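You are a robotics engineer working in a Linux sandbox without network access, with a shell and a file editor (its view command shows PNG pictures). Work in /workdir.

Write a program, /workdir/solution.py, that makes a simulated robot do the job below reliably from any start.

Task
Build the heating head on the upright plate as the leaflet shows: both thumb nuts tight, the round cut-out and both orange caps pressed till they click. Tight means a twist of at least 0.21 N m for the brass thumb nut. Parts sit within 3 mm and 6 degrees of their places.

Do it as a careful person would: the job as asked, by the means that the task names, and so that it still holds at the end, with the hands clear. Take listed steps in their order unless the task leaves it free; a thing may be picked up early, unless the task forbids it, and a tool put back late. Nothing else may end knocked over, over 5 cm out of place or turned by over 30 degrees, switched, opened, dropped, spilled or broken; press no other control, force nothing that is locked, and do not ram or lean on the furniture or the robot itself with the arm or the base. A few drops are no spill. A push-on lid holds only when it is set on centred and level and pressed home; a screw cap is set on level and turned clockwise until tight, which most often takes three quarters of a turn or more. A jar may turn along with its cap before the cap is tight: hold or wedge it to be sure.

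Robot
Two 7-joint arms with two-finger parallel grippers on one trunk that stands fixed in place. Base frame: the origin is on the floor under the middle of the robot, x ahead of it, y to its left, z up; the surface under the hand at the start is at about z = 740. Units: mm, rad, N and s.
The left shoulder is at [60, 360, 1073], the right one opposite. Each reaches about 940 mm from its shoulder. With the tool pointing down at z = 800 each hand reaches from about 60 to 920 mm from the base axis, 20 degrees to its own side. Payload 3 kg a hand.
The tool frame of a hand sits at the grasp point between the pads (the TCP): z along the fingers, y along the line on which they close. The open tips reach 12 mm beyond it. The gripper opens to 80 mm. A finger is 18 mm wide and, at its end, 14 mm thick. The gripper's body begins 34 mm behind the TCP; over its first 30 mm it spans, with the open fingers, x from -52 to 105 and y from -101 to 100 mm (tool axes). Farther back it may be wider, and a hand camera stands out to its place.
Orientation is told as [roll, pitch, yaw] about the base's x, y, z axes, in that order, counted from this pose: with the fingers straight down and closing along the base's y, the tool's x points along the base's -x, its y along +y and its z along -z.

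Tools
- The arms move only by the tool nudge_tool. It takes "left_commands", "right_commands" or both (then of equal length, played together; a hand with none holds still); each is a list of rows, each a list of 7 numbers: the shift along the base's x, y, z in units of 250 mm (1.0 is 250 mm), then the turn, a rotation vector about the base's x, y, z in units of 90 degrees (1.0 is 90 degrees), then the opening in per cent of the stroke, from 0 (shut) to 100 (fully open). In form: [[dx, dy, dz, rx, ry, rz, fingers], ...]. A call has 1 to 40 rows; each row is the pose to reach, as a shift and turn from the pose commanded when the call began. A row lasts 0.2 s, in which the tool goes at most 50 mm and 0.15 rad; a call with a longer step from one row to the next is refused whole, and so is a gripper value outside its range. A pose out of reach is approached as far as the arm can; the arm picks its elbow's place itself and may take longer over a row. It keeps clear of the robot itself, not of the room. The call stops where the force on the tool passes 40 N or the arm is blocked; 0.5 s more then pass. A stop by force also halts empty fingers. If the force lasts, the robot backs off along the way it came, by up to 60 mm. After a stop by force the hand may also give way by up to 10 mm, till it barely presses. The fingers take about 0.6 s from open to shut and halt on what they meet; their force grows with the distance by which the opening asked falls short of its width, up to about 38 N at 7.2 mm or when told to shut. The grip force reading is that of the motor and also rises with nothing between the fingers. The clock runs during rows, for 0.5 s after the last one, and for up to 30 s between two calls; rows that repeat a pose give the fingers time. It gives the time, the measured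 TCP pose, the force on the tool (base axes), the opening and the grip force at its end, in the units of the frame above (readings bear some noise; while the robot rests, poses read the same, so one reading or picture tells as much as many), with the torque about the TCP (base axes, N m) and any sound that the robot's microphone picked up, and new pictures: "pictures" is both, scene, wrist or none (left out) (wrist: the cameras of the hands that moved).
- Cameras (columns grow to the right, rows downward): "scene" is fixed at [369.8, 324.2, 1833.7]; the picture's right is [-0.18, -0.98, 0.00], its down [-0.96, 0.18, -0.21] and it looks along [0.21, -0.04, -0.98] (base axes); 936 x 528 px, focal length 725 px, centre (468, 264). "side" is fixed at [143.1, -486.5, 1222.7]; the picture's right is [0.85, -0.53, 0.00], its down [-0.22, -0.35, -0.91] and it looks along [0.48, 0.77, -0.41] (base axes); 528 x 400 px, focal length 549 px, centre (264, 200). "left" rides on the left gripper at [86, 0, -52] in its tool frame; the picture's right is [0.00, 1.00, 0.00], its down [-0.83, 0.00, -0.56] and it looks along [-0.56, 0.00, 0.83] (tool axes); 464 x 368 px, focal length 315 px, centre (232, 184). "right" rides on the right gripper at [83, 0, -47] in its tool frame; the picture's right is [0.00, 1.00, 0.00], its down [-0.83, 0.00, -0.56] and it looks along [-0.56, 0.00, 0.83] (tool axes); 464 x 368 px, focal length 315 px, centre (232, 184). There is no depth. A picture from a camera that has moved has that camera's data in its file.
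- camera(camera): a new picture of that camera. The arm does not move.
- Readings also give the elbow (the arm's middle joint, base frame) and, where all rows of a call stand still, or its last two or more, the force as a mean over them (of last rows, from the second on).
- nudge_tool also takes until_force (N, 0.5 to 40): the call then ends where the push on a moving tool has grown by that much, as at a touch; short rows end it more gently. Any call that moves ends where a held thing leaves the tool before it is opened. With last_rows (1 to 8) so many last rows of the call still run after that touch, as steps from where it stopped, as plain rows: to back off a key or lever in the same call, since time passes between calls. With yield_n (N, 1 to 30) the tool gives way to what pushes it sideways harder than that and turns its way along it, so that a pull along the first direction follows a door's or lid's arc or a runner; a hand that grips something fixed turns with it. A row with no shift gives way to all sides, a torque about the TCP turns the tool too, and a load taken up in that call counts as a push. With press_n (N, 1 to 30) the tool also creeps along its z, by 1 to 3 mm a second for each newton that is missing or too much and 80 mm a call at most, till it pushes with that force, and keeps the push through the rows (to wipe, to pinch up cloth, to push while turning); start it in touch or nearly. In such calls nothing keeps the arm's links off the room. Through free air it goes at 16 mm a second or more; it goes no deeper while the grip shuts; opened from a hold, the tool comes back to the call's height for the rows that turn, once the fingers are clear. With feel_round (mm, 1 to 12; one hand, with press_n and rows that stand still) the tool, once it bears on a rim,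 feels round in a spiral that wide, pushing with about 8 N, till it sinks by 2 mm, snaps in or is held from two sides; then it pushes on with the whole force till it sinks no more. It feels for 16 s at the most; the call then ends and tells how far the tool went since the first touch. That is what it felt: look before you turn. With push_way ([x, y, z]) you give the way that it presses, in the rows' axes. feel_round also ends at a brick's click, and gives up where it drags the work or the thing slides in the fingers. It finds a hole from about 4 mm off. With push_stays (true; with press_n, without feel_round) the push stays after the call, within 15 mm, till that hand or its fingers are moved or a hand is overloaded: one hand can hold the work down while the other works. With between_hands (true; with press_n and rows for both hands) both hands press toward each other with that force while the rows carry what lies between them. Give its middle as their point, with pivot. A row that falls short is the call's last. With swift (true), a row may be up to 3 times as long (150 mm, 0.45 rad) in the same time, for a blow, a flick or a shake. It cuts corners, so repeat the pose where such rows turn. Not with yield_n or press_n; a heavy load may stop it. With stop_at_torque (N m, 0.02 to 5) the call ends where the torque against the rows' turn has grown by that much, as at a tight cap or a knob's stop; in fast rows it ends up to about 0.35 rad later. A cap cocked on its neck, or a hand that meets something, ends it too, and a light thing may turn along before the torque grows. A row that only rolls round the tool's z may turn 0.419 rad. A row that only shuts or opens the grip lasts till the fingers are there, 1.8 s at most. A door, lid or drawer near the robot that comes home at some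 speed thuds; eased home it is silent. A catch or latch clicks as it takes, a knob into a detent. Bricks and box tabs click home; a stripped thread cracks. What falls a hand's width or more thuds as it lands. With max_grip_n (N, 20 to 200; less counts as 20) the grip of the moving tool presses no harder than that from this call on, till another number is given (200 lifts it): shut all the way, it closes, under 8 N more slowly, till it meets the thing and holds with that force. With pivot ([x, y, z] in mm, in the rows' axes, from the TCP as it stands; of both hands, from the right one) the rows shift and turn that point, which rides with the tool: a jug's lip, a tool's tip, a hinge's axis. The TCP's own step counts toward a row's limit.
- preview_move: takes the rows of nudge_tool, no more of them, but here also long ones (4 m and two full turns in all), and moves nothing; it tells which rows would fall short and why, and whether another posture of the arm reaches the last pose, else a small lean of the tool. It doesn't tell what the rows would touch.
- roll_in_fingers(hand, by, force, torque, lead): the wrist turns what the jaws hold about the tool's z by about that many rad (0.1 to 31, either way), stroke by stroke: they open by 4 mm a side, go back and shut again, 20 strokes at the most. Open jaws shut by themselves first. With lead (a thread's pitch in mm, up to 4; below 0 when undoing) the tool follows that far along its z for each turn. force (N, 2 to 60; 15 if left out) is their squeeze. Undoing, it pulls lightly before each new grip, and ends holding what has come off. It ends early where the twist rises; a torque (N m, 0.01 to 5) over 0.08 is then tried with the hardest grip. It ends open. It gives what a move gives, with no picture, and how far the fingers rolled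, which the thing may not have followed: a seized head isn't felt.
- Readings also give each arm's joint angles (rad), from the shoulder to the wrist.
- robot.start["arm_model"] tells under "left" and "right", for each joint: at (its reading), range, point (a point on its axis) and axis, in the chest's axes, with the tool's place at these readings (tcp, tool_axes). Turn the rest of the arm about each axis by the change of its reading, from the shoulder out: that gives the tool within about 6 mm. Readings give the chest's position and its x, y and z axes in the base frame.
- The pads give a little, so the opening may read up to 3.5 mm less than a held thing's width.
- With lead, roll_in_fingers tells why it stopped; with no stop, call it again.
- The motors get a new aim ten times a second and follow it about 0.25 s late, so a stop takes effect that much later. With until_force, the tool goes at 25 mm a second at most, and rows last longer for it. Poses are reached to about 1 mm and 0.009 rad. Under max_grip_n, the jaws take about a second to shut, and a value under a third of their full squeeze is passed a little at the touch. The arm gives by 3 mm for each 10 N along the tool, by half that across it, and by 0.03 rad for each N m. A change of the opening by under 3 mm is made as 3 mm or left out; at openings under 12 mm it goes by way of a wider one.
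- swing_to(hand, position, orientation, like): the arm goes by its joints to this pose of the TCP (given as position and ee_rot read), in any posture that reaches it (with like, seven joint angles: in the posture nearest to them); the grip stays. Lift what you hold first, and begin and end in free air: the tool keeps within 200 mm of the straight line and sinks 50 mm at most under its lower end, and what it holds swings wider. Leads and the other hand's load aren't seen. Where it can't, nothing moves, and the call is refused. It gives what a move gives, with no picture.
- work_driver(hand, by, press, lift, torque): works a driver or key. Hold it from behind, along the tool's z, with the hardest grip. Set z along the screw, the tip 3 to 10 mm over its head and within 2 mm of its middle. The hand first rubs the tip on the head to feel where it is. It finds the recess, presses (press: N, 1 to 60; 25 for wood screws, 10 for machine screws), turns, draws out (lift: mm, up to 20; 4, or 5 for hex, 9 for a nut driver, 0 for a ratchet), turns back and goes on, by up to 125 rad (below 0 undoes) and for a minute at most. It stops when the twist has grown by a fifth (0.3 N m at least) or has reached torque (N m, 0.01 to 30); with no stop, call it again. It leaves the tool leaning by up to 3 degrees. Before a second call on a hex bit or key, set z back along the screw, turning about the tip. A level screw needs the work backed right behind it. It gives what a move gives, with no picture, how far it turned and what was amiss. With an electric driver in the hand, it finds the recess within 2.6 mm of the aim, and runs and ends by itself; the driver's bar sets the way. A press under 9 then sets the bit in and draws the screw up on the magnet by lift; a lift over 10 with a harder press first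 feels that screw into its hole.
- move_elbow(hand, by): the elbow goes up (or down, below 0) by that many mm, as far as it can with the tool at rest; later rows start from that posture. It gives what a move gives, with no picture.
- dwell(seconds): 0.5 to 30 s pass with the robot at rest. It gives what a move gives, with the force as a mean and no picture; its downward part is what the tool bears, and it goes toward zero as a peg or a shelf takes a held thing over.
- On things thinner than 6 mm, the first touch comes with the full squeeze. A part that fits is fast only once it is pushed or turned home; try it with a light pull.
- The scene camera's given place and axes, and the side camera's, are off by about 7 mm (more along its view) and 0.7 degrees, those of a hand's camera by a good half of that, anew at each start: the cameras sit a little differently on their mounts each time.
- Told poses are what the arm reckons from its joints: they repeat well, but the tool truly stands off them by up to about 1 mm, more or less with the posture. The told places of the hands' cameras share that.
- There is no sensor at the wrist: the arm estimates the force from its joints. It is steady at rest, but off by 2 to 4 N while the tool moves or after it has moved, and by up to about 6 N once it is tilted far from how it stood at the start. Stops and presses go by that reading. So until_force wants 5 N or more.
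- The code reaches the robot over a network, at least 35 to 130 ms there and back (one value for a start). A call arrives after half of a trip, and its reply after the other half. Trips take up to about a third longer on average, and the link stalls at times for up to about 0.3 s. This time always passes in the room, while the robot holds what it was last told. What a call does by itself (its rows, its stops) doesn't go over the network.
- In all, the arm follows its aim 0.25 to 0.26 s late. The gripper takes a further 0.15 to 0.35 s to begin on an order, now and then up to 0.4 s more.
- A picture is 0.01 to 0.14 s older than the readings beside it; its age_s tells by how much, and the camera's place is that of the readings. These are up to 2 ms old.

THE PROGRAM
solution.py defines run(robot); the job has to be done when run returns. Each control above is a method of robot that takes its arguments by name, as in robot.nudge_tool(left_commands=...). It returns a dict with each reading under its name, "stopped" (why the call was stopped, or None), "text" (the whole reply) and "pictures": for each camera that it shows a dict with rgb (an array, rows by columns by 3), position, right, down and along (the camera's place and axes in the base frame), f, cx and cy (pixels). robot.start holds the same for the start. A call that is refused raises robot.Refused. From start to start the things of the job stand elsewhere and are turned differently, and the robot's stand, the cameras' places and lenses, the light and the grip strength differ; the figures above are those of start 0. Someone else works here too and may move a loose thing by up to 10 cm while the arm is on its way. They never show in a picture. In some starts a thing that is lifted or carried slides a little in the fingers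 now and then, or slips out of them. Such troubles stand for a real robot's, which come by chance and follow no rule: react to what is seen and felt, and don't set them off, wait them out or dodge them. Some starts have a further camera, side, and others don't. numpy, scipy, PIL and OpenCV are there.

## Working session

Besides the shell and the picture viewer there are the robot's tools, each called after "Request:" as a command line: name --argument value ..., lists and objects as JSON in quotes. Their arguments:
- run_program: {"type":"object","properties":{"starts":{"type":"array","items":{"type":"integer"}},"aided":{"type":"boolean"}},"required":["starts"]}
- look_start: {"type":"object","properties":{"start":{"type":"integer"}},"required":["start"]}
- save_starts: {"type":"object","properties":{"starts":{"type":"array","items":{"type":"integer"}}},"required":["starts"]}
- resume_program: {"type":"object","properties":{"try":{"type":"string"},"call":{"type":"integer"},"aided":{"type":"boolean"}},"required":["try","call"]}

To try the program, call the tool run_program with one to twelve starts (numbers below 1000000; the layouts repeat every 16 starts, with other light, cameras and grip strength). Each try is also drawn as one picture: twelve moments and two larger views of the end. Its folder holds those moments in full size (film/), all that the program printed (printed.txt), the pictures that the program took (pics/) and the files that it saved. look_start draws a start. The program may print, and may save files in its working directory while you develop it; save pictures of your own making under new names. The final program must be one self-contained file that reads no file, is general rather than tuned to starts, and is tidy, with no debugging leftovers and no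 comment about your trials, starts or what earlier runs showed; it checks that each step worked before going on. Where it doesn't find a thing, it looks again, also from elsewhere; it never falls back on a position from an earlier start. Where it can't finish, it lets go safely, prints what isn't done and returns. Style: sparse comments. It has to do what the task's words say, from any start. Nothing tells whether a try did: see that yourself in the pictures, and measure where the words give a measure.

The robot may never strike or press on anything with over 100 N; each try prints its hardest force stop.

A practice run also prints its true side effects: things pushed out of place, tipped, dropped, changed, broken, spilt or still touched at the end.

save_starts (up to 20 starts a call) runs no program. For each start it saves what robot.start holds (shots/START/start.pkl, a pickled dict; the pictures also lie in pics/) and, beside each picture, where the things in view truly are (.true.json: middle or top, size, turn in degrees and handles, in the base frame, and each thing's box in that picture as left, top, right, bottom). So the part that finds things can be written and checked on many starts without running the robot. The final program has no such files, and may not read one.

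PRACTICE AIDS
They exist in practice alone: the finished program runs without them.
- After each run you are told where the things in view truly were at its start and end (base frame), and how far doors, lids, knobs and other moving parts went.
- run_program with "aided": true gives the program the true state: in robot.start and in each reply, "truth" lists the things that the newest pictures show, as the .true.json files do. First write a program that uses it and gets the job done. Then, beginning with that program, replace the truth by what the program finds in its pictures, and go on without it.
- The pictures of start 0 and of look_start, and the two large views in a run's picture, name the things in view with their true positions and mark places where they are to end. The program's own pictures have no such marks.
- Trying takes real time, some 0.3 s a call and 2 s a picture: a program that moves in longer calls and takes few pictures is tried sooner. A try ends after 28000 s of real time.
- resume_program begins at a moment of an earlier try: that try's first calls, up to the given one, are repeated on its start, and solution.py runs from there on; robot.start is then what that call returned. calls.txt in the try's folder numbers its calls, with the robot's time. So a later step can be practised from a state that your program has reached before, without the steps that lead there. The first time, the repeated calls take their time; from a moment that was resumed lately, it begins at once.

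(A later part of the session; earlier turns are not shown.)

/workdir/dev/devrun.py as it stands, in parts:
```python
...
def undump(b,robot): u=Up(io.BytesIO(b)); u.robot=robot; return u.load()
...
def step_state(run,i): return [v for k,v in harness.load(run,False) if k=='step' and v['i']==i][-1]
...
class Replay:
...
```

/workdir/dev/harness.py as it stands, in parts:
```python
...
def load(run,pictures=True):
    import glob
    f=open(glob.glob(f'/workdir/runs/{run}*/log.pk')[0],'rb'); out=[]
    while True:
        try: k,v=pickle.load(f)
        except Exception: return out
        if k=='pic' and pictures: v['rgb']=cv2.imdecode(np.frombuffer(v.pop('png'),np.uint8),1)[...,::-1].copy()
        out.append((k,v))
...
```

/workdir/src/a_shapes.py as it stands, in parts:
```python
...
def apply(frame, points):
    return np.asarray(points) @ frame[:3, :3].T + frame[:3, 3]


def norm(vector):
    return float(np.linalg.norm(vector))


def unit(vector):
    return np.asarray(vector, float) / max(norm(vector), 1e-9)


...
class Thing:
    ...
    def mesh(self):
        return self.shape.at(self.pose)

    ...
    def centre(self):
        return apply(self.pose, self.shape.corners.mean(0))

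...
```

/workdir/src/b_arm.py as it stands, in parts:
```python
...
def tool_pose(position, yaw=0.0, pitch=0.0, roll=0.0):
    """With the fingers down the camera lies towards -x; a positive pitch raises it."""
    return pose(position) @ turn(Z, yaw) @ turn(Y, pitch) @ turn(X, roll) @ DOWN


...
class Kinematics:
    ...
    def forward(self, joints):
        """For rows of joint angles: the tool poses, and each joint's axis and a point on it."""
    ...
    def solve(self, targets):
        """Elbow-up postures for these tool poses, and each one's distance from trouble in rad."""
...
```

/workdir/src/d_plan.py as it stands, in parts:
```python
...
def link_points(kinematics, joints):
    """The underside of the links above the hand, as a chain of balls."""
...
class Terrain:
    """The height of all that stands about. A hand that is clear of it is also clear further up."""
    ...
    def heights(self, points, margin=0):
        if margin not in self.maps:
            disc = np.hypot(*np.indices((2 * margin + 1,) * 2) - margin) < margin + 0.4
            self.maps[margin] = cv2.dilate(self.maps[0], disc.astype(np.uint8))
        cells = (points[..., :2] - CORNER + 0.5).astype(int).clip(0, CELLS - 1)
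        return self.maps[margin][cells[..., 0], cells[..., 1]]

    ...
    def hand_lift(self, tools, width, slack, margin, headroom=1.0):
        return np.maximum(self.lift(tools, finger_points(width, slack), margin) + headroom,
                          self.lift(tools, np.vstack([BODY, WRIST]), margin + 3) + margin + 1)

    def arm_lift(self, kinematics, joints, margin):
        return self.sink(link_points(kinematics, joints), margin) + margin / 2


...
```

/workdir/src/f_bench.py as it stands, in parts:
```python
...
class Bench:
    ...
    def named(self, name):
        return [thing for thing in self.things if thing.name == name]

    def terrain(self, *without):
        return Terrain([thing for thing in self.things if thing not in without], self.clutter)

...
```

View /workdir/v/a.png

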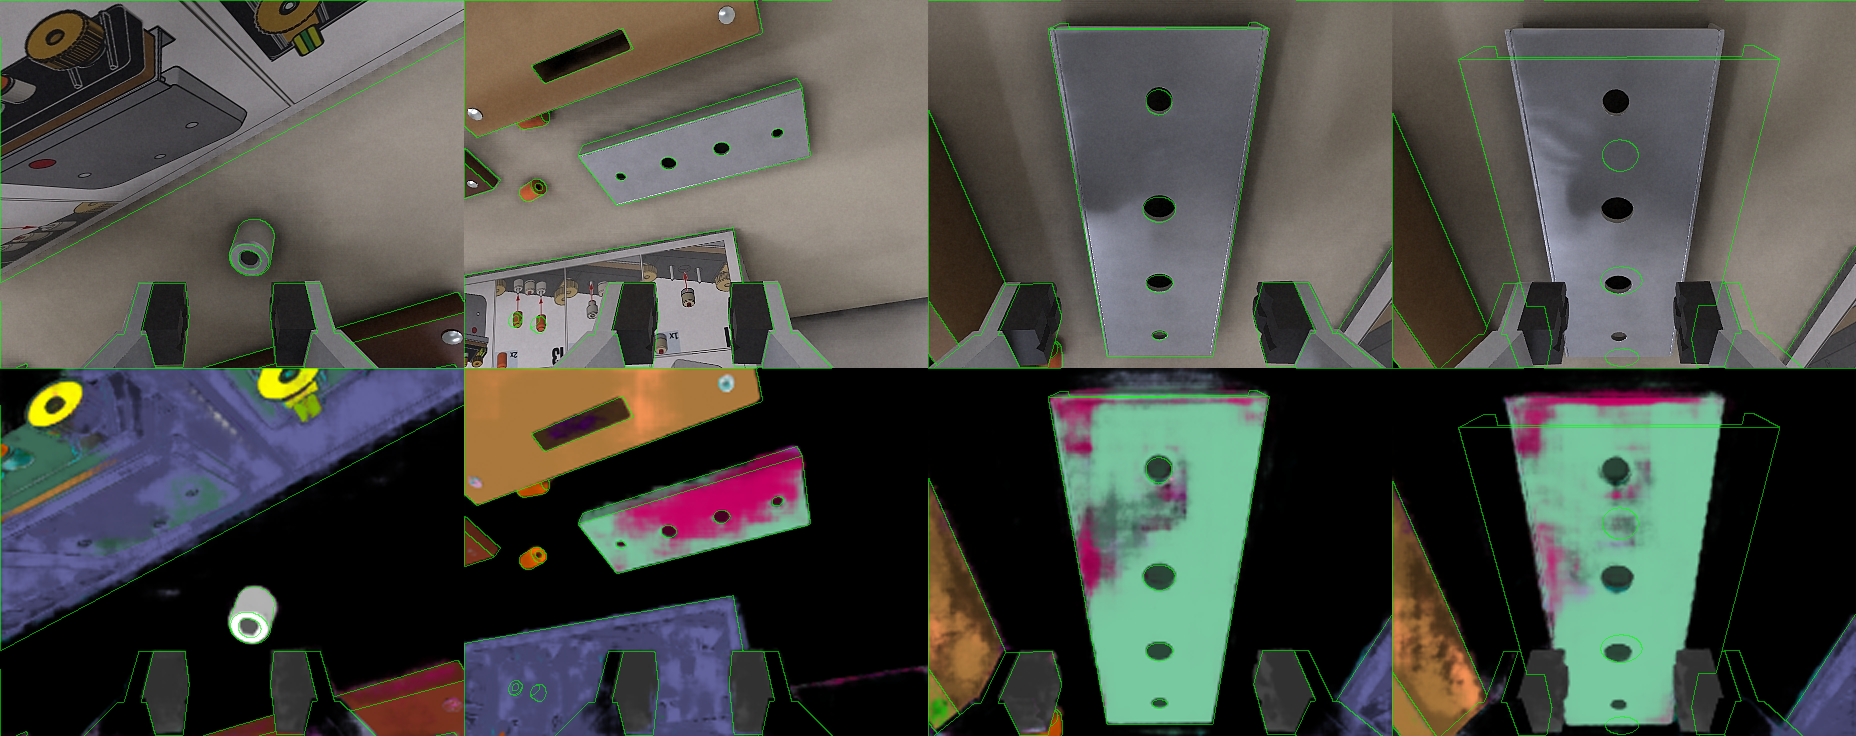

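```bash
cd /workdir/dev && grep "^226 \|^156 " ../runs/028_start96/calls.log | cut -c1-600; cat > /tmp/q.py <<'E'
from devrun import *
L=harness.load('028_start96',False); C={v['n']:v for k,v in L if k=='call'}
job=undump(step_state('028_start96',5)['job'],Replay('028_start96'))
K=job.kinematics
for n in (156,186,195):
    o=C[n]['o']; q=np.array(o['left_joint angles']); job.arm.reading=o
    qs=K.solve(job.arm.pose)[0][0]; print(n,np.round(q,2).tolist(),np.round(qs,2).tolist())
    for nm,things in (('leaflet',job.named('leaflet')),('head',job.head)):
        T=Terrain(things)
        for J_ in (q,qs):
            P=link_points(K,J_[None])[0]; s=np.array([T.heights(P,m)-P[:,2] for m in (0,14)]); print('  ',nm,s.max(1),'ball',s.argmax(1)//45,end=';')
        for pts in (BODY,WRIST):
            P=apply(job.arm.pose,pts); s=np.array([T.heights(P,m)-P[:,2] for m in (0,5,14)]); print(s.max(1),end='')
        print()
    tools,axes,points=K.forward(q[None]); print(points[0,3:],axes[0,4:].round(2).tolist())
print(job.named('leaflet')[0].mesh.triangles.reshape(-1,3).round(0)[::3][:14])
E
python3 /tmp/q.py 2>&1 || (cp /tmp/q.py q.py; python3 q.py)
```

```text
156 t=328 l 9r d=(0.0 0.0 -22.0) g=26.0 until_force=6 -> (762.9 262.6 770.4) rot(-0.255 0.183 2.456) F(-1.1 -1.7 -0.6) w=26.4 tz=0.09 the left wrist leant on something, up to 37 N | hardest press of base, trunk or arm so far: 37 N
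226 t=483 l 5r d=(0.0 0.0 30.0) g=0.0  -> (720.6 547.7 783.1) rot(0.002 0.002 -1.583) F(-0.8 -1.1 -1.6) w=42.8 tz=-0.06 hardest press of base, trunk or arm so far: 43 N | stopped in row 5 (left hand): the held thing left the tool; the commanded pose is now the measured one
Traceback (most recent call last):
  File "/tmp/q.py", line 1, in <module>
    from devrun import *
ModuleNotFoundError: No module named 'devrun'
156 [-0.14, 0.88, 0.29, 1.67, -0.82, 0.43, -3.06] [0.15, 0.84, -0.02, 1.72, -0.36, 0.31, -3.34]
   leaflet [-157.4 -157.4] ball [1 1];   leaflet [-152.3 -152.3] ball [1 1];[-17.   -8.1   7.5][-111.3 -111.3 -111.3]
   head [-28.6  11.4] ball [0 1];   head [-12.9  13.8] ball [2 1];[-34.4 -34.4 -34.4][-68.4 -45.  -20.2]
[[ 354.5  377.4 1213. ]
 [ 639.3  305.   952.4]
 [ 639.3  305.   952.4]
 [ 733.7  253.9  864.9]] [[-0.56, 0.21, 0.8], [0.63, 0.73, 0.26], [-0.29, -0.08, 0.95]]
186 [0.05, 0.85, 0.1, 1.68, -0.81, 0.42, -2.11] [0.17, 0.84, -0.03, 1.7, -0.64, 0.37, -2.2]
   leaflet [-161.9 -161.9] ball [1 1];   leaflet [-159.2 -159.2] ball [1 1];[-22.3 -13.4   2.2][-108.9 -108.9 -108.9]
   head [-5.3  4.2] ball [2 1];   head [-36.2   5.1] ball [1 1];[-46.2 -46.2 -46.2][-66.7 -20.9   3.6]
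[[ 350.3  338.1 1221. ]
 [ 636.1  285.2  956.9]
 [ 636.1  285.2  956.9]
 [ 729.9  240.5  865.3]] [[-0.57, 0.13, 0.81], [0.67, 0.65, 0.37], [-0.33, -0.19, 0.93]]
195 [0.05, 0.86, 0.12, 1.64, -0.8, 0.5, -1.98] [0.17, 0.85, -0.02, 1.66, -0.63, 0.45, -2.06]
   leaflet [-162.9 -162.9] ball [1 1];   leaflet [-160.3 -160.3] ball [1 1];[-15.1  -6.2   9.5][-105.3 -105.3 -105.3]
   head [-52.    9.4] ball [1 1];   head [-36.6   8.3] ball [1 1];[-42.3 -42.3   4.6][-95.5 -50.5 -20.3]
[[ 352.7  336.5 1215.9]
 [ 642.8  276.6  957.9]
 [ 642.8  276.6  957.9]
 [ 734.2  237.8  861.4]] [[-0.58, 0.15, 0.8], [0.66, 0.65, 0.36], [-0.28, -0.23, 0.93]]
[[ 965.  537. 1001.]
 [ 817.  549.  743.]
 [ 786.  130.  743.]
 [ 934.  119. 1000.]
 [ 965.  537. 1001.]
 [ 817.  549.  743.]
 [ 786.  130.  743.]
 [ 934.  119. 1000.]
 [ 962.  538. 1002.]
 [ 814.  549.  745.]
 [ 783.  130.  745.]
 [ 931.  119. 1002.]
 [ 875.  334.  872.]
 [ 875.  334.  872.]]
```

View /workdir/runs/028_start96/film.png

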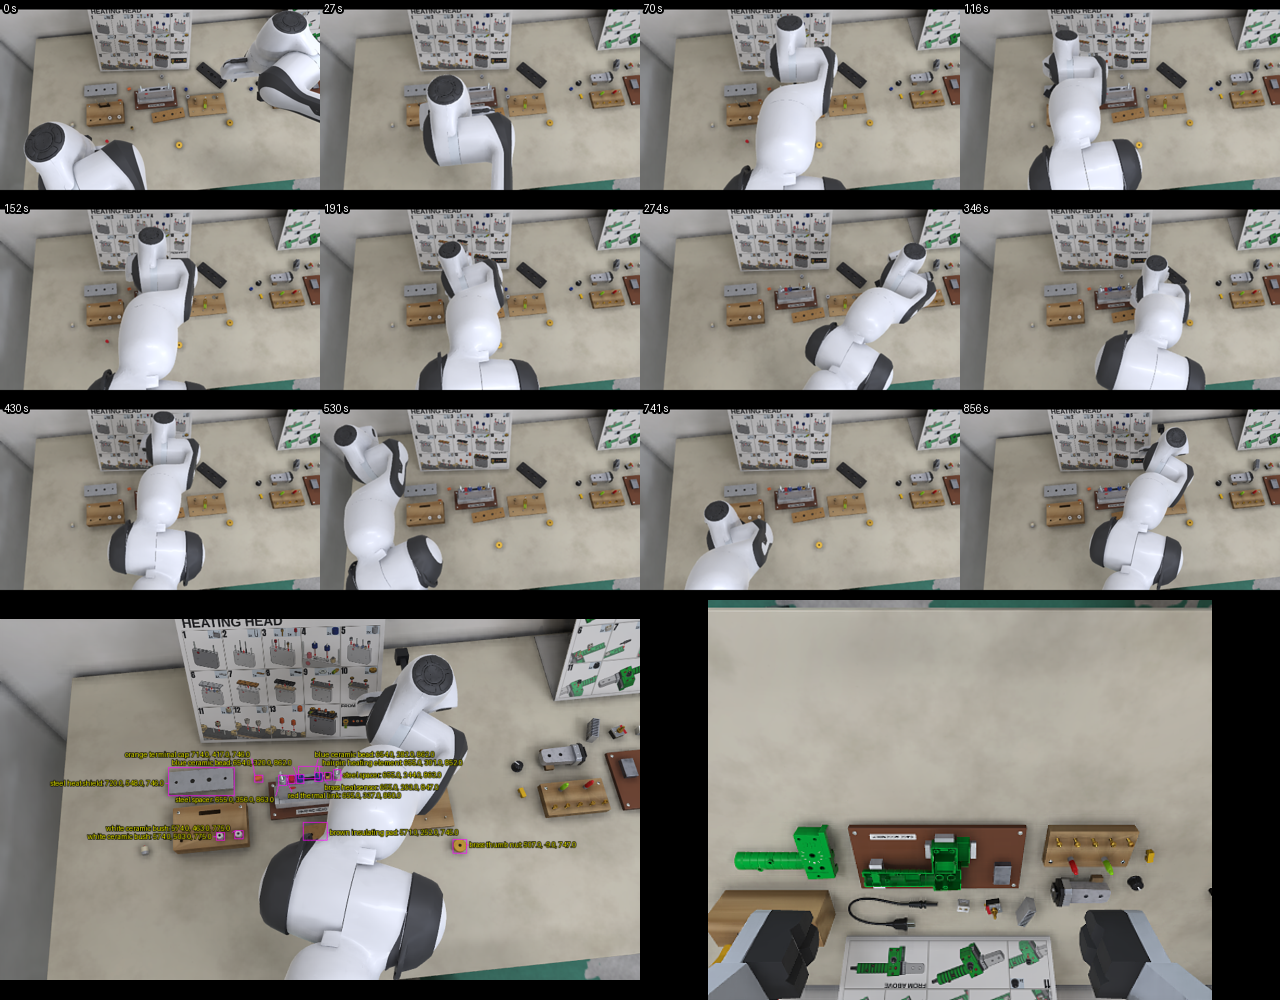

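```bash
cd /workdir/dev && cat > q.py <<'E'
from devrun import *
job=undump(step_state('028_start96',6)['job'],Replay('028_start96'))
K=job.kinematics; print(K.low,K.high)
p=[t for t in job.loose if t.name=='spacer'][0]; T=job.terrain(p); T0=Terrain([t for t in job.things if t is not p])
for yaw in (0,15,-15,180,90):
  for pitch in (0,10,20,-10,-20):
    tool=tool_pose((*p.centre[:2],757),yaw*DEG,pitch*DEG)[None]; q,room=K.solve(tool)
    print(yaw,pitch,'hand',T.hand_lift(tool,16,5,3),T0.hand_lift(tool,16,5,3),'arm',T.arm_lift(K,q,14),T0.arm_lift(K,q,14),'room',room.round(2).tolist(),q[0].round(2).tolist())
print(np.argwhere(job.clutter>TABLE+20).shape); 
im=np.clip((T.maps[0]-740)*1.4,0,255).astype('u1')[::-1,::-1]; cv2.imwrite('/workdir/v/a.png',im[100:850,100:1400])
E
python3 q.py
```

```text
[-2.9 -1.7 -2.9  0.1 -2.9 -0.6 -3.6] [2.9 1.7 2.9 3.  2.9 3.1 2.1]
0 0 hand [105.1] [105.1] arm [9.1] [9.1] room [0.81] [0.14, 0.92, -0.0, 1.5, -0.0, 0.72, 0.14]
0 10 hand [39.6] [39.6] arm [-23.1] [-23.1] room [0.71] [0.13, 1.02, 0.0, 1.28, 0.03, 1.02, 0.12]
0 20 hand [33.6] [33.6] arm [-65.3] [-65.3] room [0.4] [0.13, 1.18, 0.0, 0.95, 0.04, 1.35, 0.11]
0 -10 hand [132.6] [132.6] arm [27.2] [27.2] room [0.59] [0.14, 0.87, -0.0, 1.66, -0.05, 0.44, 0.19]
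0 -20 hand [150.6] [150.6] arm [40.7] [40.7] room [0.32] [0.14, 0.86, -0.01, 1.77, -0.21, 0.17, 0.33]
15 0 hand [99.4] [99.4] arm [9.1] [9.1] room [0.81] [0.14, 0.92, -0.0, 1.5, -0.0, 0.72, 0.4]
15 10 hand [35.1] [35.1] arm [-19.8] [-19.8] room [0.72] [0.12, 1.01, 0.0, 1.3, 0.08, 1.0, 0.34]
15 20 hand [36.6] [36.6] arm [-72.2] [-72.2] room [0.46] [0.11, 1.16, 0.0, 1.01, 0.13, 1.31, 0.32]
15 -10 hand [121.7] [121.7] arm [26.5] [26.5] room [0.61] [0.15, 0.87, -0.0, 1.65, -0.15, 0.46, 0.53]
15 -20 hand [139.6] [139.6] arm [36.7] [36.7] room [0.4] [0.14, 0.86, -0.03, 1.74, -0.47, 0.25, 0.83]
-15 0 hand [109.7] [109.7] arm [9.1] [9.1] room [0.81] [0.14, 0.92, -0.0, 1.5, -0.0, 0.72, -0.12]
-15 10 hand [39.6] [39.6] arm [-34.5] [-34.5] room [0.71] [0.14, 1.02, -0.0, 1.28, -0.02, 1.02, -0.1]
-15 20 hand [36.2] [36.2] arm [-70.5] [-70.5] room [0.4] [0.15, 1.18, -0.0, 0.95, -0.04, 1.36, -0.1]
-15 -10 hand [132.6] [132.6] arm [29.7] [29.7] room [0.59] [0.14, 0.87, 0.0, 1.66, 0.05, 0.44, -0.16]
-15 -20 hand [150.6] [150.6] arm [39.4] [39.4] room [0.32] [0.14, 0.86, 0.01, 1.77, 0.18, 0.17, -0.29]
180 0 hand [67.5] [67.5] arm [9.1] [9.1] room [0.65] [0.14, 0.92, -0.0, 1.5, -0.0, 0.72, -3.0]
180 10 hand [32.7] [32.7] arm [27.2] [27.2] room [0.59] [0.14, 0.87, -0.0, 1.66, -0.05, 0.44, -2.95]
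180 20 hand [10.8] [10.8] arm [40.7] [40.7] room [0.32] [0.14, 0.86, -0.01, 1.77, -0.21, 0.17, -2.81]
180 -10 hand [103.] [103.] arm [-23.1] [-23.1] room [0.63] [0.13, 1.02, 0.0, 1.28, 0.03, 1.02, -3.02]
180 -20 hand [134.5] [134.5] arm [-65.4] [-65.4] room [0.4] [0.13, 1.18, 0.0, 0.95, 0.04, 1.35, -3.03]
90 0 hand [125.1] [125.1] arm [9.1] [9.1] room [0.37] [0.14, 0.92, -0.0, 1.5, -0.0, 0.72, 1.71]
90 10 hand [128.8] [128.8] arm [16.5] [16.5] room [0.59] [0.11, 0.92, 0.0, 1.51, 0.26, 0.71, 1.48]
90 20 hand [131.3] [131.3] arm [24.5] [24.5] room [0.8] [0.08, 0.93, 0.01, 1.5, 0.51, 0.75, 1.27]
90 -10 hand [121.8] [121.8] arm [0.7] [0.7] room [0.16] [0.17, 0.94, -0.0, 1.46, -0.24, 0.79, 1.91]
90 -20 hand [120.3] [120.3] arm [-14.] [-14.] room [0.0] [0.21, 0.97, -0.01, 1.4, -0.43, 0.89, 2.07]
(2898, 2)
```

View /workdir/v/a.png

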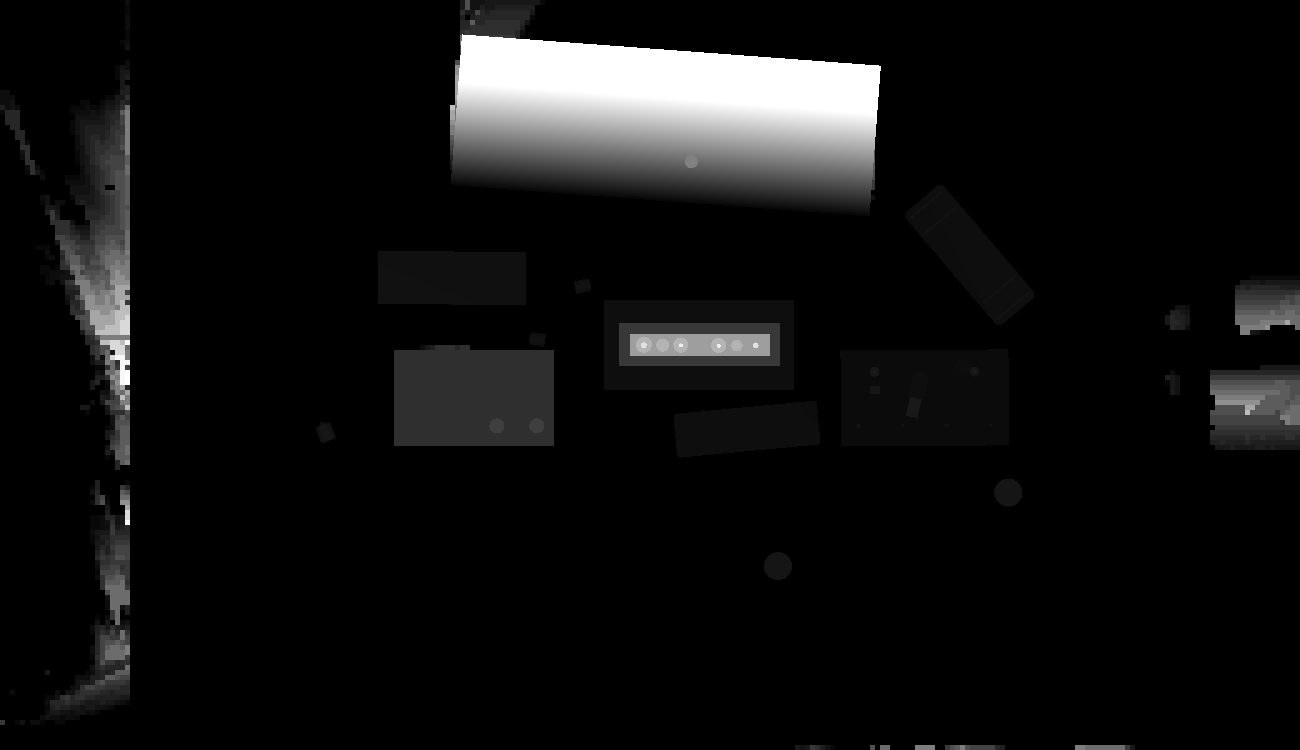

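```bash
cd /workdir && grep "^#" runs/028_start97/calls.log | grep -v "^# head\|^# held\|-  + $\|^# insert" | cut -c1-150 | sed -n '22,50p'; echo; W=230 dev/lg 028_start97 248 251 | grep -v "^#"; echo; grep "^#" runs/028_start104/calls.log | grep -v "^# head\|^# held\|-  + $\|^# insert" | cut -c1-150 | sed -n '28,100p'
```

```text
# seize bead:1.15[529.9 326.5 745.4] [-45, 0, 0] open 25 cost 0.0 firm True corr [0.24, -0.08, -0.92]
# verified bead:1.08[705.1 330.8 861.2] [ 0.1 -0.2 -1.5]r[ 0.8 -1.4 -0.7]
# === STEP 5 spacer call 150 cpu 46 mem 270
# review [152, 154] - spacer:1.05[625.2 -43.2 749. ] + spacer:0.90[624.7 -42.6 748.8] err[-0.3  0.4 -0.2]
# seize spacer:0.90[624.6 -42.8 748.4] [-74, 0, 0] open 26 cost 0.0 firm True corr [-0.13, -0.2, -0.48]
# verified spacer:0.68[704.7 405.5 861.1] [ 0.1 -0.5 -1.5]r[-1.  -0.5  0.2]
# === STEP 6 spacer call 172 cpu 49 mem 270
# review [174, 176] - spacer:1.04[604.  265.5 749.1] + spacer:0.87[604.3 265.7 748.9] err[ 0.3  0.7 -0.1]
# seize spacer:0.87[603.9 265.6 748.3] [44, 0, 0] open 26 cost 0.0 firm True corr [-0.36, -0.16, -0.61]
# SETBACK verify the spacer is not in its seat
# review [201] - nut:1.14[828.8 274.  747.4] + 
# review [201, 203] -  + nut:0.70[828.8 274.2 747.5] err[-0.2 -0.8  0.5]
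# review [225, 227, 229] -  + flange:0.56[276.  277.9 747.8]t8 bush:0.39[296.1 363.4 747.5]t89
# review [232, 234, 236] - flange:0.56[276.  277.9 747.8]t8 bush:0.39[296.1 363.4 747.5]t89 + cutout:0.35[294.5 483.2 748.1]t90
# review [236, 238, 240] -  + tag:0.77[ 683.  -219.9  745. ]
# SETBACK travel the arm was stopped on its way
# review [238, 240, 252] - tag:0.77[ 683.  -219.9  745. ] + 
# review [240, 252, 254] -  + tag:0.39[ 668.4 -194.5  759.7]t57
# review [252, 254, 257] -  + cutout:0.39[278.7  54.1 748. ]t90
# review [265, 270, 272] -  + flange:0.33[280.2 638.7 746.5]t180
# review [292, 294, 296] -  + cap:0.66[917.3 369.7 800.4]t91
# review [305, 307, 310] - cutout:0.39[278.7  54.1 748. ]t90 + cutout:0.50[298.4 193.9 748. ]t91
# review [316, 318, 320] - cap:0.66[917.3 369.7 800.4]t91 + 
# review [323, 325, 327] - cutout:0.35[294.5 483.2 748.1]t90 + cutout:0.41[298.6 430.1 748.1]t89
# review [329, 331, 333] - cutout:0.50[298.4 193.9 748. ]t91 cutout:0.41[298.6 430.1 748.1]t89 + flange:0.44[276.1 213.  746.6]t180
# review [335, 337, 339] - flange:0.44[276.1 213.  746.6]t180 + 
# Traceback (most recent call last):

248 36r d=(255.7 -328.0 0.0) g=23.1  -> (705.4 32.4 1080.0) F(-1.5 -0.6 -0.4) w=23.0 tz=0.06 
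249 19r d=(-8.8 -151.3 -154.6) g=23.1  -> (697.9 -107.4 1079.4) F(1.8 0.6 0.4) w=23.0 tz=-0.05 left hand out of reach, approached as far as the arm can: row 13 (row 13: the arm is stretched; short by 12.0 mm and 0.07 rad)
250 4r d=(-11.7 22.1 10.0) g=23.1  -> (686.1 -85.3 1089.1) F(2.2 -0.9 -0.8) w=23.0 tz=0.02 
251 14r d=(67.2 -34.0 -176.3) g=23.1  -> (753.6 -119.2 912.5) F(-0.9 0.2 1.1) w=23.0 tz=-0.02 

# review [155, 157] - spacer:1.05[613.5 360.5 748.9] nut:0.84[742.5 224.4 747.5] + spacer:1.04[613.8 361.1 747.1] err[ 0.8 -0.9 -1.9] sensor:0.39[733.
# seize spacer:1.04[613.6 360.9 746.9]t4 [-32, 0, 0] open 26 cost 0.3 firm True corr [-0.21, -0.15, -0.14]
# verified spacer:0.50[705.9 456.  860.1] [ 0.2  0.2 -1.1]r[ 0.4 -1.9 -0.1]
# === STEP 6 spacer call 173 cpu 56 mem 269
# review [175, 177] - spacer:1.05[698.7  -5.  749.2] tag:0.48[ 667.7 -164.   763. ]t49 + spacer:1.00[698.2  -5.4 748.8] err[-0.8 -1.4 -0.2]
# seize spacer:1.00[698.4  -5.3 748.1] [24, 0, 0] open 26 cost 0.0 firm True corr [0.19, 0.06, -0.76]
# verified spacer:0.59[704.9 343.8 860.9] [-0.2 -0.1 -0.9]r[-0.2 -1.7 -0.1]
# === STEP 7 shield call 193 cpu 59 mem 269
# review [195, 197] - shield:1.16[493.5 672.1 746.1] spacer:0.44[601.  640.1 781.9]t91 + shield:0.88[493.1 672.4 746.1] err[ 0.1 -0.6  0.1]
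# seize shield:0.88[493.4 672.5 745.9] [-92, 0, 0] open 63 cost 0.1 firm True corr [0.28, 0.06, -0.14]
# verified shield:0.72[706.3 399.7 866.3] [ 0.4  0.2 -0.7]r[-0.7 -0.1  0. ]
# === STEP 8 pad call 213 cpu 62 mem 269
# review [215, 217] - pad:1.23[530.5 409.1 744.9] + pad:1.23[530.5 409.6 744.9] err[ 0.5 -0.4 -0.1]
# seize pad:1.23[530.5 409.7 744.7] [-80, 0, 0] open 54 cost 0.3 firm True corr [0.04, 0.16, -0.27]
# verified pad:0.89[706.  399.4 878.4] [ 0.1 -0.1  0.3]r[-0.3  0.2  0.1]
# === STEP 9 flange call 235 cpu 65 mem 269
# review [237, 239] - flange:1.13[804.9 411.6 746.4] sensor:0.39[733.5 235.8 746.7]t87 + flange:1.12[804.7 411.9 746.3] err[ 0.7 -1.1  0.3] nut:0.87[7
# DRAG flange:1.12[804.7 411.9 746.3]
# short 9.7
# review [245, 247] - flange:1.12[781.4 498.9 746.3] + flange:1.12[782.6 498.2 746.4] err[ 0.6 -1.8  0.4]
# seize flange:1.12[783.  498.1 746. ] [91, 0, -7] open 54 cost 8.3 firm True corr [0.39, -0.08, -0.44]
# short 4.54
# SETBACK seize the fingers met something on their way to the flange
# review [255, 257] - flange:1.12[783.  498.1 746. ] + flange:1.12[784.  498.5 746.4] err[ 0.  -1.5  0.4]
# DRAG flange:1.12[784.  498.5 746.4]
# short 4.81
# review [263, 265] - flange:1.12[777.5 522.6 746.4] + flange:1.13[779.2 517.4 746.4] err[ 1.2 -1.6  0.4]
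# seize flange:1.13[779.3 517.4 745.9] [-97, 0, 7] open 60 cost 8.6 firm True corr [0.06, 0.01, -0.48]
# short 3.09
# SETBACK seize the fingers met something on their way to the flange
# review [272, 274] - flange:1.13[779.3 517.4 745.9] + flange:1.11[778.9 517.5 746.4] err[ 0.9 -1.5  0.4]
# seize flange:1.11[779.  517.6 745.9] [-89, 0, 7] open 60 cost 11.6 firm True corr [0.1, 0.12, -0.46]
# short 5.38
# SETBACK seize the fingers met something on their way to the flange
# review [281, 283] - flange:1.11[779.  517.6 745.9] + flange:1.13[778.6 517.4 746.4] err[ 0.6 -1.6  0.4]
# seize flange:1.13[779.  517.5 745.9] [91, 0, -7] open 60 cost 14.6 firm True corr [0.5, 0.14, -0.58]
# short 3.11
# SETBACK seize the fingers met something on their way to the flange
# SETBACK travel the arm was stopped on its way
# review [290] - flange:1.13[779.  517.5 745.9] + flange:1.13[779.3 517.  746.4] err[ 1.3 -2.   0.4]
# seize flange:1.13[779.4 517.2 745.9] [-97, 0, 7] open 60 cost 19.6 firm True corr [0.15, 0.22, -0.53]
# short 3.74
# SETBACK seize the fingers met something on their way to the flange
# review [304, 306] - flange:1.13[779.4 517.2 745.9] + flange:1.12[779.2 517.4 746.4] err[ 1.2 -1.6  0.4]
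# seize flange:1.12[779.3 517.4 745.9] [83, 0, -7] open 60 cost 22.6 firm True corr [0.1, 0.06, -0.51]
# SETBACK seize the fingers missed the flange
# review [315, 317] - cap:1.01[784.4 598.  746.5]t91 flange:1.12[779.3 517.4 745.9] + flange:1.15[812.9 512.9 746.4] err[ 0.9 -1.1  0.4] cap:1.04[803.
# review [319, 321] - flange:1.15[812.9 512.9 746.4] + flange:1.11[813.1 513.1 746.4] err[ 1.1 -0.9  0.4]
# DRAG flange:1.11[813.1 513.1 746.4]
# SETBACK drag there is no room to take the flange
# SETBACK travel the arm was stopped on its way
# SETBACK travel the arm was stopped on its way
# SETBACK travel the arm was stopped on its way
# review [341] -  + flange:1.10[812.4 512.4 746.5] err[ 0.4 -1.6  0.5]
# review [343, 345] - flange:1.10[812.4 512.4 746.5] + flange:1.14[813.1 512.9 746.4] err[ 1.1 -1.1  0.4]
# DRAG flange:1.14[813.1 512.9 746.4]
# SETBACK drag there is no room to take the flange
# review [348, 350] - flange:1.14[813.1 512.9 746.4] + flange:1.12[813.1 513.1 746.4] err[ 1.1 -0.9  0.4]
# DRAG flange:1.12[813.1 513.1 746.4]
# SETBACK drag there is no room to take the flange
# review [353, 355] - flange:1.12[813.1 513.1 746.4] + flange:1.14[813.  512.9 746.5] err[ 1.  -1.1  0.5]
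# DRAG flange:1.14[813.  512.9 746.5]
# SETBACK drag there is no room to take the flange
# review [358, 360] - flange:1.14[813.  512.9 746.5] + flange:1.11[813.2 513.2 746.5] err[ 1.2 -0.8  0.5]
# DRAG flange:1.11[813.2 513.2 746.5]
# SETBACK drag there is no room to take the flange
# review [363, 365] - flange:1.11[813.2 513.2 746.5] + flange:1.14[813.2 513.3 746.4] err[ 1.2 -0.7  0.4]
# DRAG flange:1.14[813.2 513.3 746.4]
# SETBACK drag there is no room to take the flange
# review [368, 370] - flange:1.14[813.2 513.3 746.4] + flange:1.12[813.3 513.  746.5] err[ 1.3 -1.   0.5]
# DRAG flange:1.12[813.3 513.  746.5]
# SETBACK drag there is no room to take the flange
# review [373, 375] - flange:1.12[813.3 513.  746.5] + flange:1.14[813.1 513.  746.5] err[ 1.1 -1.   0.5]
```

```bash
cd /workdir && W=210 dev/lg 028_start104 240 253 | grep -v "^# [hr]" | sed 's/hardest press.*N//'; W=210 dev/lg 028_start104 269 270 | grep -v "^#";W=210 dev/lg 028_start104 277 278 | grep -v "^#"; W=210 dev/lg 028_start104 309 314 | grep -v "^#"| sed 's/hardest press.*N//'; grep -c leant runs/028_start*/calls.log; cd dev; python3 rv.py 028_start104 237,239,247,249
```

```text
240 12r d=(1.4 59.2 -102.3) g=0.0  -> (805.7 468.0 777.6) F(-0.5 0.1 -0.3) w=0.0 tz=0.16 
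241 13r d=(0.1 0.1 -19.0) g=0.0 uf=6 -> (807.1 468.9 768.4) F(0.1 0.3 1.3) w=0.0 tz=0.12 TOUCH
# short 9.7
242 15r d=(-23.3 86.9 0.0) g=0.0 press_n=7 push_way=[0, 0, -1] -> (784.8 555.1 766.5) F(0.9 -3.6 6.3) w=0.0 tz=0.04 
243 5r d=(0.0 0.0 45.0) g=0.0  -> (782.6 555.2 806.8) F(-0.2 0.0 -0.2) w=0.0 tz=-0.13 
244 7r d=(-2.8 -57.9 73.1) g=40.0  -> (779.8 497.6 880.0) F(0.1 -0.7 -1.7) w=40.0 tz=0.00 
246 18r d=(17.6 33.3 -4.8) g=40.0  -> (797.4 530.7 874.7) F(-2.0 -1.1 -1.8) w=40.0 tz=0.19 
248 36r d=(-5.8 -18.8 0.0) g=54.0  -> (792.2 511.6 875.7) F(0.1 -1.6 -1.7) w=54.0 tz=0.00 
249 16r d=(-9.7 -3.6 -27.7) g=54.0  -> (782.0 508.5 847.8) F(-1.0 -1.8 -0.9) w=54.0 tz=-0.02 
# seize flange:1.12[783.  498.1 746. ] [91, 0, -7] open 54 cost 8.3 firm True corr [0.39, -0.08, -0.44]
251 2r d=(0.4 -0.1 -68.1) g=54.0  -> (782.8 508.1 780.5) F(0.9 -1.7 -0.8) w=54.0 tz=-0.17 
252 9r d=(-0.1 0.0 -22.2) g=54.0 uf=6 -> (784.0 509.6 762.0) F(0.2 -0.4 -1.4) w=54.0 tz=-0.03 the left forearm leant on something, up to 19 N
# short 4.54
# SETBACK seize the fingers met something on their way to the flange
253 5r d=(0.0 0.0 45.0) g=54.0  -> (782.1 508.2 802.5) F(-0.4 -2.7 -2.2) w=54.0 tz=-0.05 the left forearm leant on something, up to 19 N
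269 9r d=(0.0 -0.0 -22.2) g=60.0 uf=6 -> (780.1 517.6 760.9) F(0.2 -1.0 -0.6) w=60.1 tz=0.04 the left forearm leant on something, up to 11 N
270 5r d=(0.0 0.0 45.0) g=60.0  -> (778.7 517.4 802.4) F(-0.9 -1.2 -1.9) w=60.1 tz=-0.14 the left forearm leant on something, up to 11 N
277 1r d=(0.2 0.0 -8.5) g=60.0  -> (778.5 517.9 779.9) F(-0.9 -1.1 -0.9) w=60.1 tz=0.02 
278 9r d=(0.0 -0.1 -22.0) g=60.0 uf=6 -> (780.9 518.5 763.2) F(0.5 -0.5 -1.5) w=60.1 tz=-0.01 the left forearm leant on something, up to 17 N
309 1r d=(0.1 -0.1 -8.5) g=60.0  -> (779.2 517.1 779.8) F(-1.0 -1.7 0.2) w=60.1 tz=0.10 
310 9r d=(-0.1 0.1 -22.0) g=60.0 uf=6 -> (779.2 518.0 758.9) F(-0.9 -0.9 -1.8) w=60.1 tz=-0.14 the left forearm leant on something, up to 5 N
311 2r d=(0.0 0.0 0.0) g=0.0  -> (780.1 518.0 762.0) F(0.1 1.0 5.1) w=0.0 tz=0.01 the left forearm leant on something, up to 9 N
312 2r d=(0.0 0.0 0.0) g=60.0  -> (779.8 517.8 761.8) F(-0.6 0.0 -2.1) w=60.2 tz=0.03 
313 5r d=(0.0 0.0 45.0) g=60.0  -> (778.7 517.4 802.4) F(-1.1 -1.1 -2.2) w=60.2 tz=0.06 
314 7r d=(2.4 -1.3 77.1) g=60.0  -> (781.3 516.3 879.5) F(-0.6 -0.9 -0.3) w=60.2 tz=-0.07 
runs/028_start104/calls.log:12
runs/028_start96/calls.log:9
runs/028_start97/calls.log:0
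runs/028_start99/calls.log:0Traceback (most recent call last):
  File "/workdir/dev/rv.py", line 18, in <module>
    v,K=view_of(L,n)
        ~~~~~~~^^^^^
  File "/workdir/dev/rv.py", line 9, in view_of
    p=[v for k,v in L if k=='pic' and v['n']==n][0]; st=st or state_for(L,n)
      ~~~~~~~~~~~~~~~~~~~~~~~~~~~~~~~~~~~~~~~~~~^^^
IndexError: list index out of range
```

View /workdir/v/a.png

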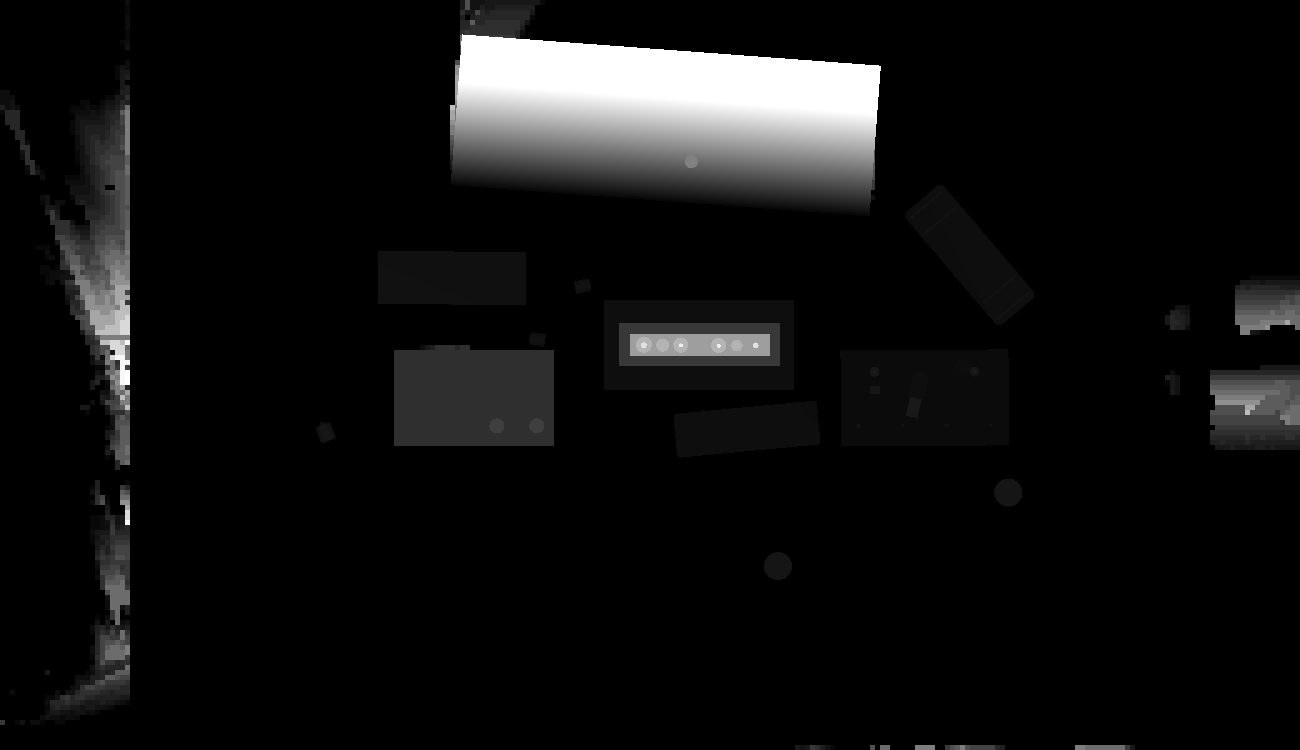

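```bash
cd /workdir/dev && cat > q.py <<'E'
from devrun import *
for run,st in (('028_start96',6),('028_start104',9)):
  L=harness.load(run,False); C={v['n']:v for k,v in L if k=='call'}
  job=undump(step_state(run,st)['job'],Replay(run)); K=job.kinematics
  tips=apply(job.head[0].pose,[(0,56,48),(0,-56,48),(0,19,59),(0,-19,59)])
  for n,c in C.items():
    o=c['o']
    if 'left_joint angles' not in o: continue
    q=np.array(o['left_joint angles']); tools,axes,points=K.forward(q[None])
    al,fo,hi,wr=tools[0,:3,2],axes[0,4],axes[0,5],points[0,5]; neck=tools[0,:3,3]-207*al
    balls=[((neck+wr)/2,50),(wr,55),(wr+40*hi,55),(wr+80*hi,52),(wr+75*hi+60*fo,40)]+[(wr+b*fo+30*hi,65) for b in (130,190,250)]+[(neck,54)]
    D=np.array([[norm(t-c)-r for t in tips] for c,r in balls]); b,t=np.unravel_index(D.argmin(),D.shape)
    if D.min()<14 or 'leant' in o['text'] and 'until_force' in c['kw']:
        e=tips[t]-wr; print(run[9:],n,'LEANT' if 'leant' in o['text'] else '',f'gap {D.min():.1f} ball {b} tip {t} hinge {e@hi:.0f} radial {norm(e-hi*(e@hi)):.0f} fore {e@fo:.0f} along {e@al:.0f} out {e@unit(neck-wr):.0f} j3 {q[2]:.2f} fk',tools[0,:3,3]-o['left_position'])
E
python3 q.py
```

```text
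96 116  gap -2.0 ball 3 tip 3 hinge 83 radial 50 fore -34 along 49 out -8 j3 0.41 fk [ 0.2 -0.5  0.3]
96 117  gap -2.0 ball 3 tip 3 hinge 83 radial 50 fore -34 along 49 out -8 j3 0.41 fk [ 0.3 -0.4  0.4]
96 153  gap 12.5 ball 1 tip 2 hinge 9 radial 67 fore -57 along 67 out -6 j3 0.31 fk [ 0.   0.8 -0. ]
96 155  gap 5.2 ball 1 tip 2 hinge 10 radial 59 fore -51 along 59 out -6 j3 0.30 fk [0.4 0.7 0.3]
96 156 LEANT gap -10.0 ball 1 tip 2 hinge 9 radial 44 fore -38 along 44 out -5 j3 0.29 fk [ 0.4 -0.4 -0.7]
96 183  gap 12.7 ball 1 tip 3 hinge -9 radial 67 fore -65 along 66 out 14 j3 0.13 fk [-0.5  0.2 -0.5]
96 185  gap 5.4 ball 1 tip 3 hinge -8 radial 60 fore -59 along 58 out 14 j3 0.12 fk [-0.1 -0.  -0. ]
96 186 LEANT gap -6.6 ball 1 tip 3 hinge -7 radial 48 fore -47 along 46 out 12 j3 0.10 fk [ 0.5  0.6 -0.2]
96 194  gap 8.2 ball 1 tip 3 hinge -10 radial 62 fore -56 along 62 out 5 j3 0.13 fk [ 0.   0.2 -0.1]
96 195 LEANT gap -7.7 ball 1 tip 3 hinge -6 radial 47 fore -43 along 47 out 3 j3 0.12 fk [ 0.9  0.6 -0. ]
96 204 LEANT gap -6.8 ball 1 tip 3 hinge -9 radial 47 fore -43 along 47 out 6 j3 0.25 fk [-0.1  0.6 -0.5]
96 205 LEANT gap -6.8 ball 1 tip 3 hinge -9 radial 47 fore -43 along 47 out 6 j3 0.25 fk [-0.3  0.2 -0.4]
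104 252 LEANT gap 6.2 ball 1 tip 0 hinge -15 radial 59 fore -50 along 59 out 8 j3 -0.45 fk [ 0.5  0.4 -0.3]
104 269 LEANT gap 23.0 ball 1 tip 0 hinge -47 radial 62 fore -58 along 60 out 16 j3 0.02 fk [ 0.5 -0.1 -0. ]
104 278 LEANT gap 21.9 ball 1 tip 0 hinge -45 radial 62 fore -58 along 60 out 16 j3 -0.02 fk [ 1.  -0.1 -0.5]
104 287 LEANT gap 6.9 ball 1 tip 0 hinge -21 radial 58 fore -48 along 58 out 7 j3 -0.48 fk [ 0.3 -0.3 -0.8]
104 301 LEANT gap 23.1 ball 1 tip 0 hinge -47 radial 62 fore -58 along 60 out 16 j3 0.01 fk [ 0.6 -0.   0.1]
104 310 LEANT gap 7.7 ball 1 tip 0 hinge -24 radial 58 fore -47 along 58 out 6 j3 -0.45 fk [ 0.2  0.8 -0.4]
104 311 LEANT gap 9.9 ball 1 tip 0 hinge -23 radial 61 fore -49 along 61 out 6 j3 -0.45 fk [ 0.7 -0.5  0. ]
104 312  gap 9.7 ball 1 tip 0 hinge -24 radial 60 fore -49 along 60 out 6 j3 -0.45 fk [-0.7  0.3 -1.1]
```

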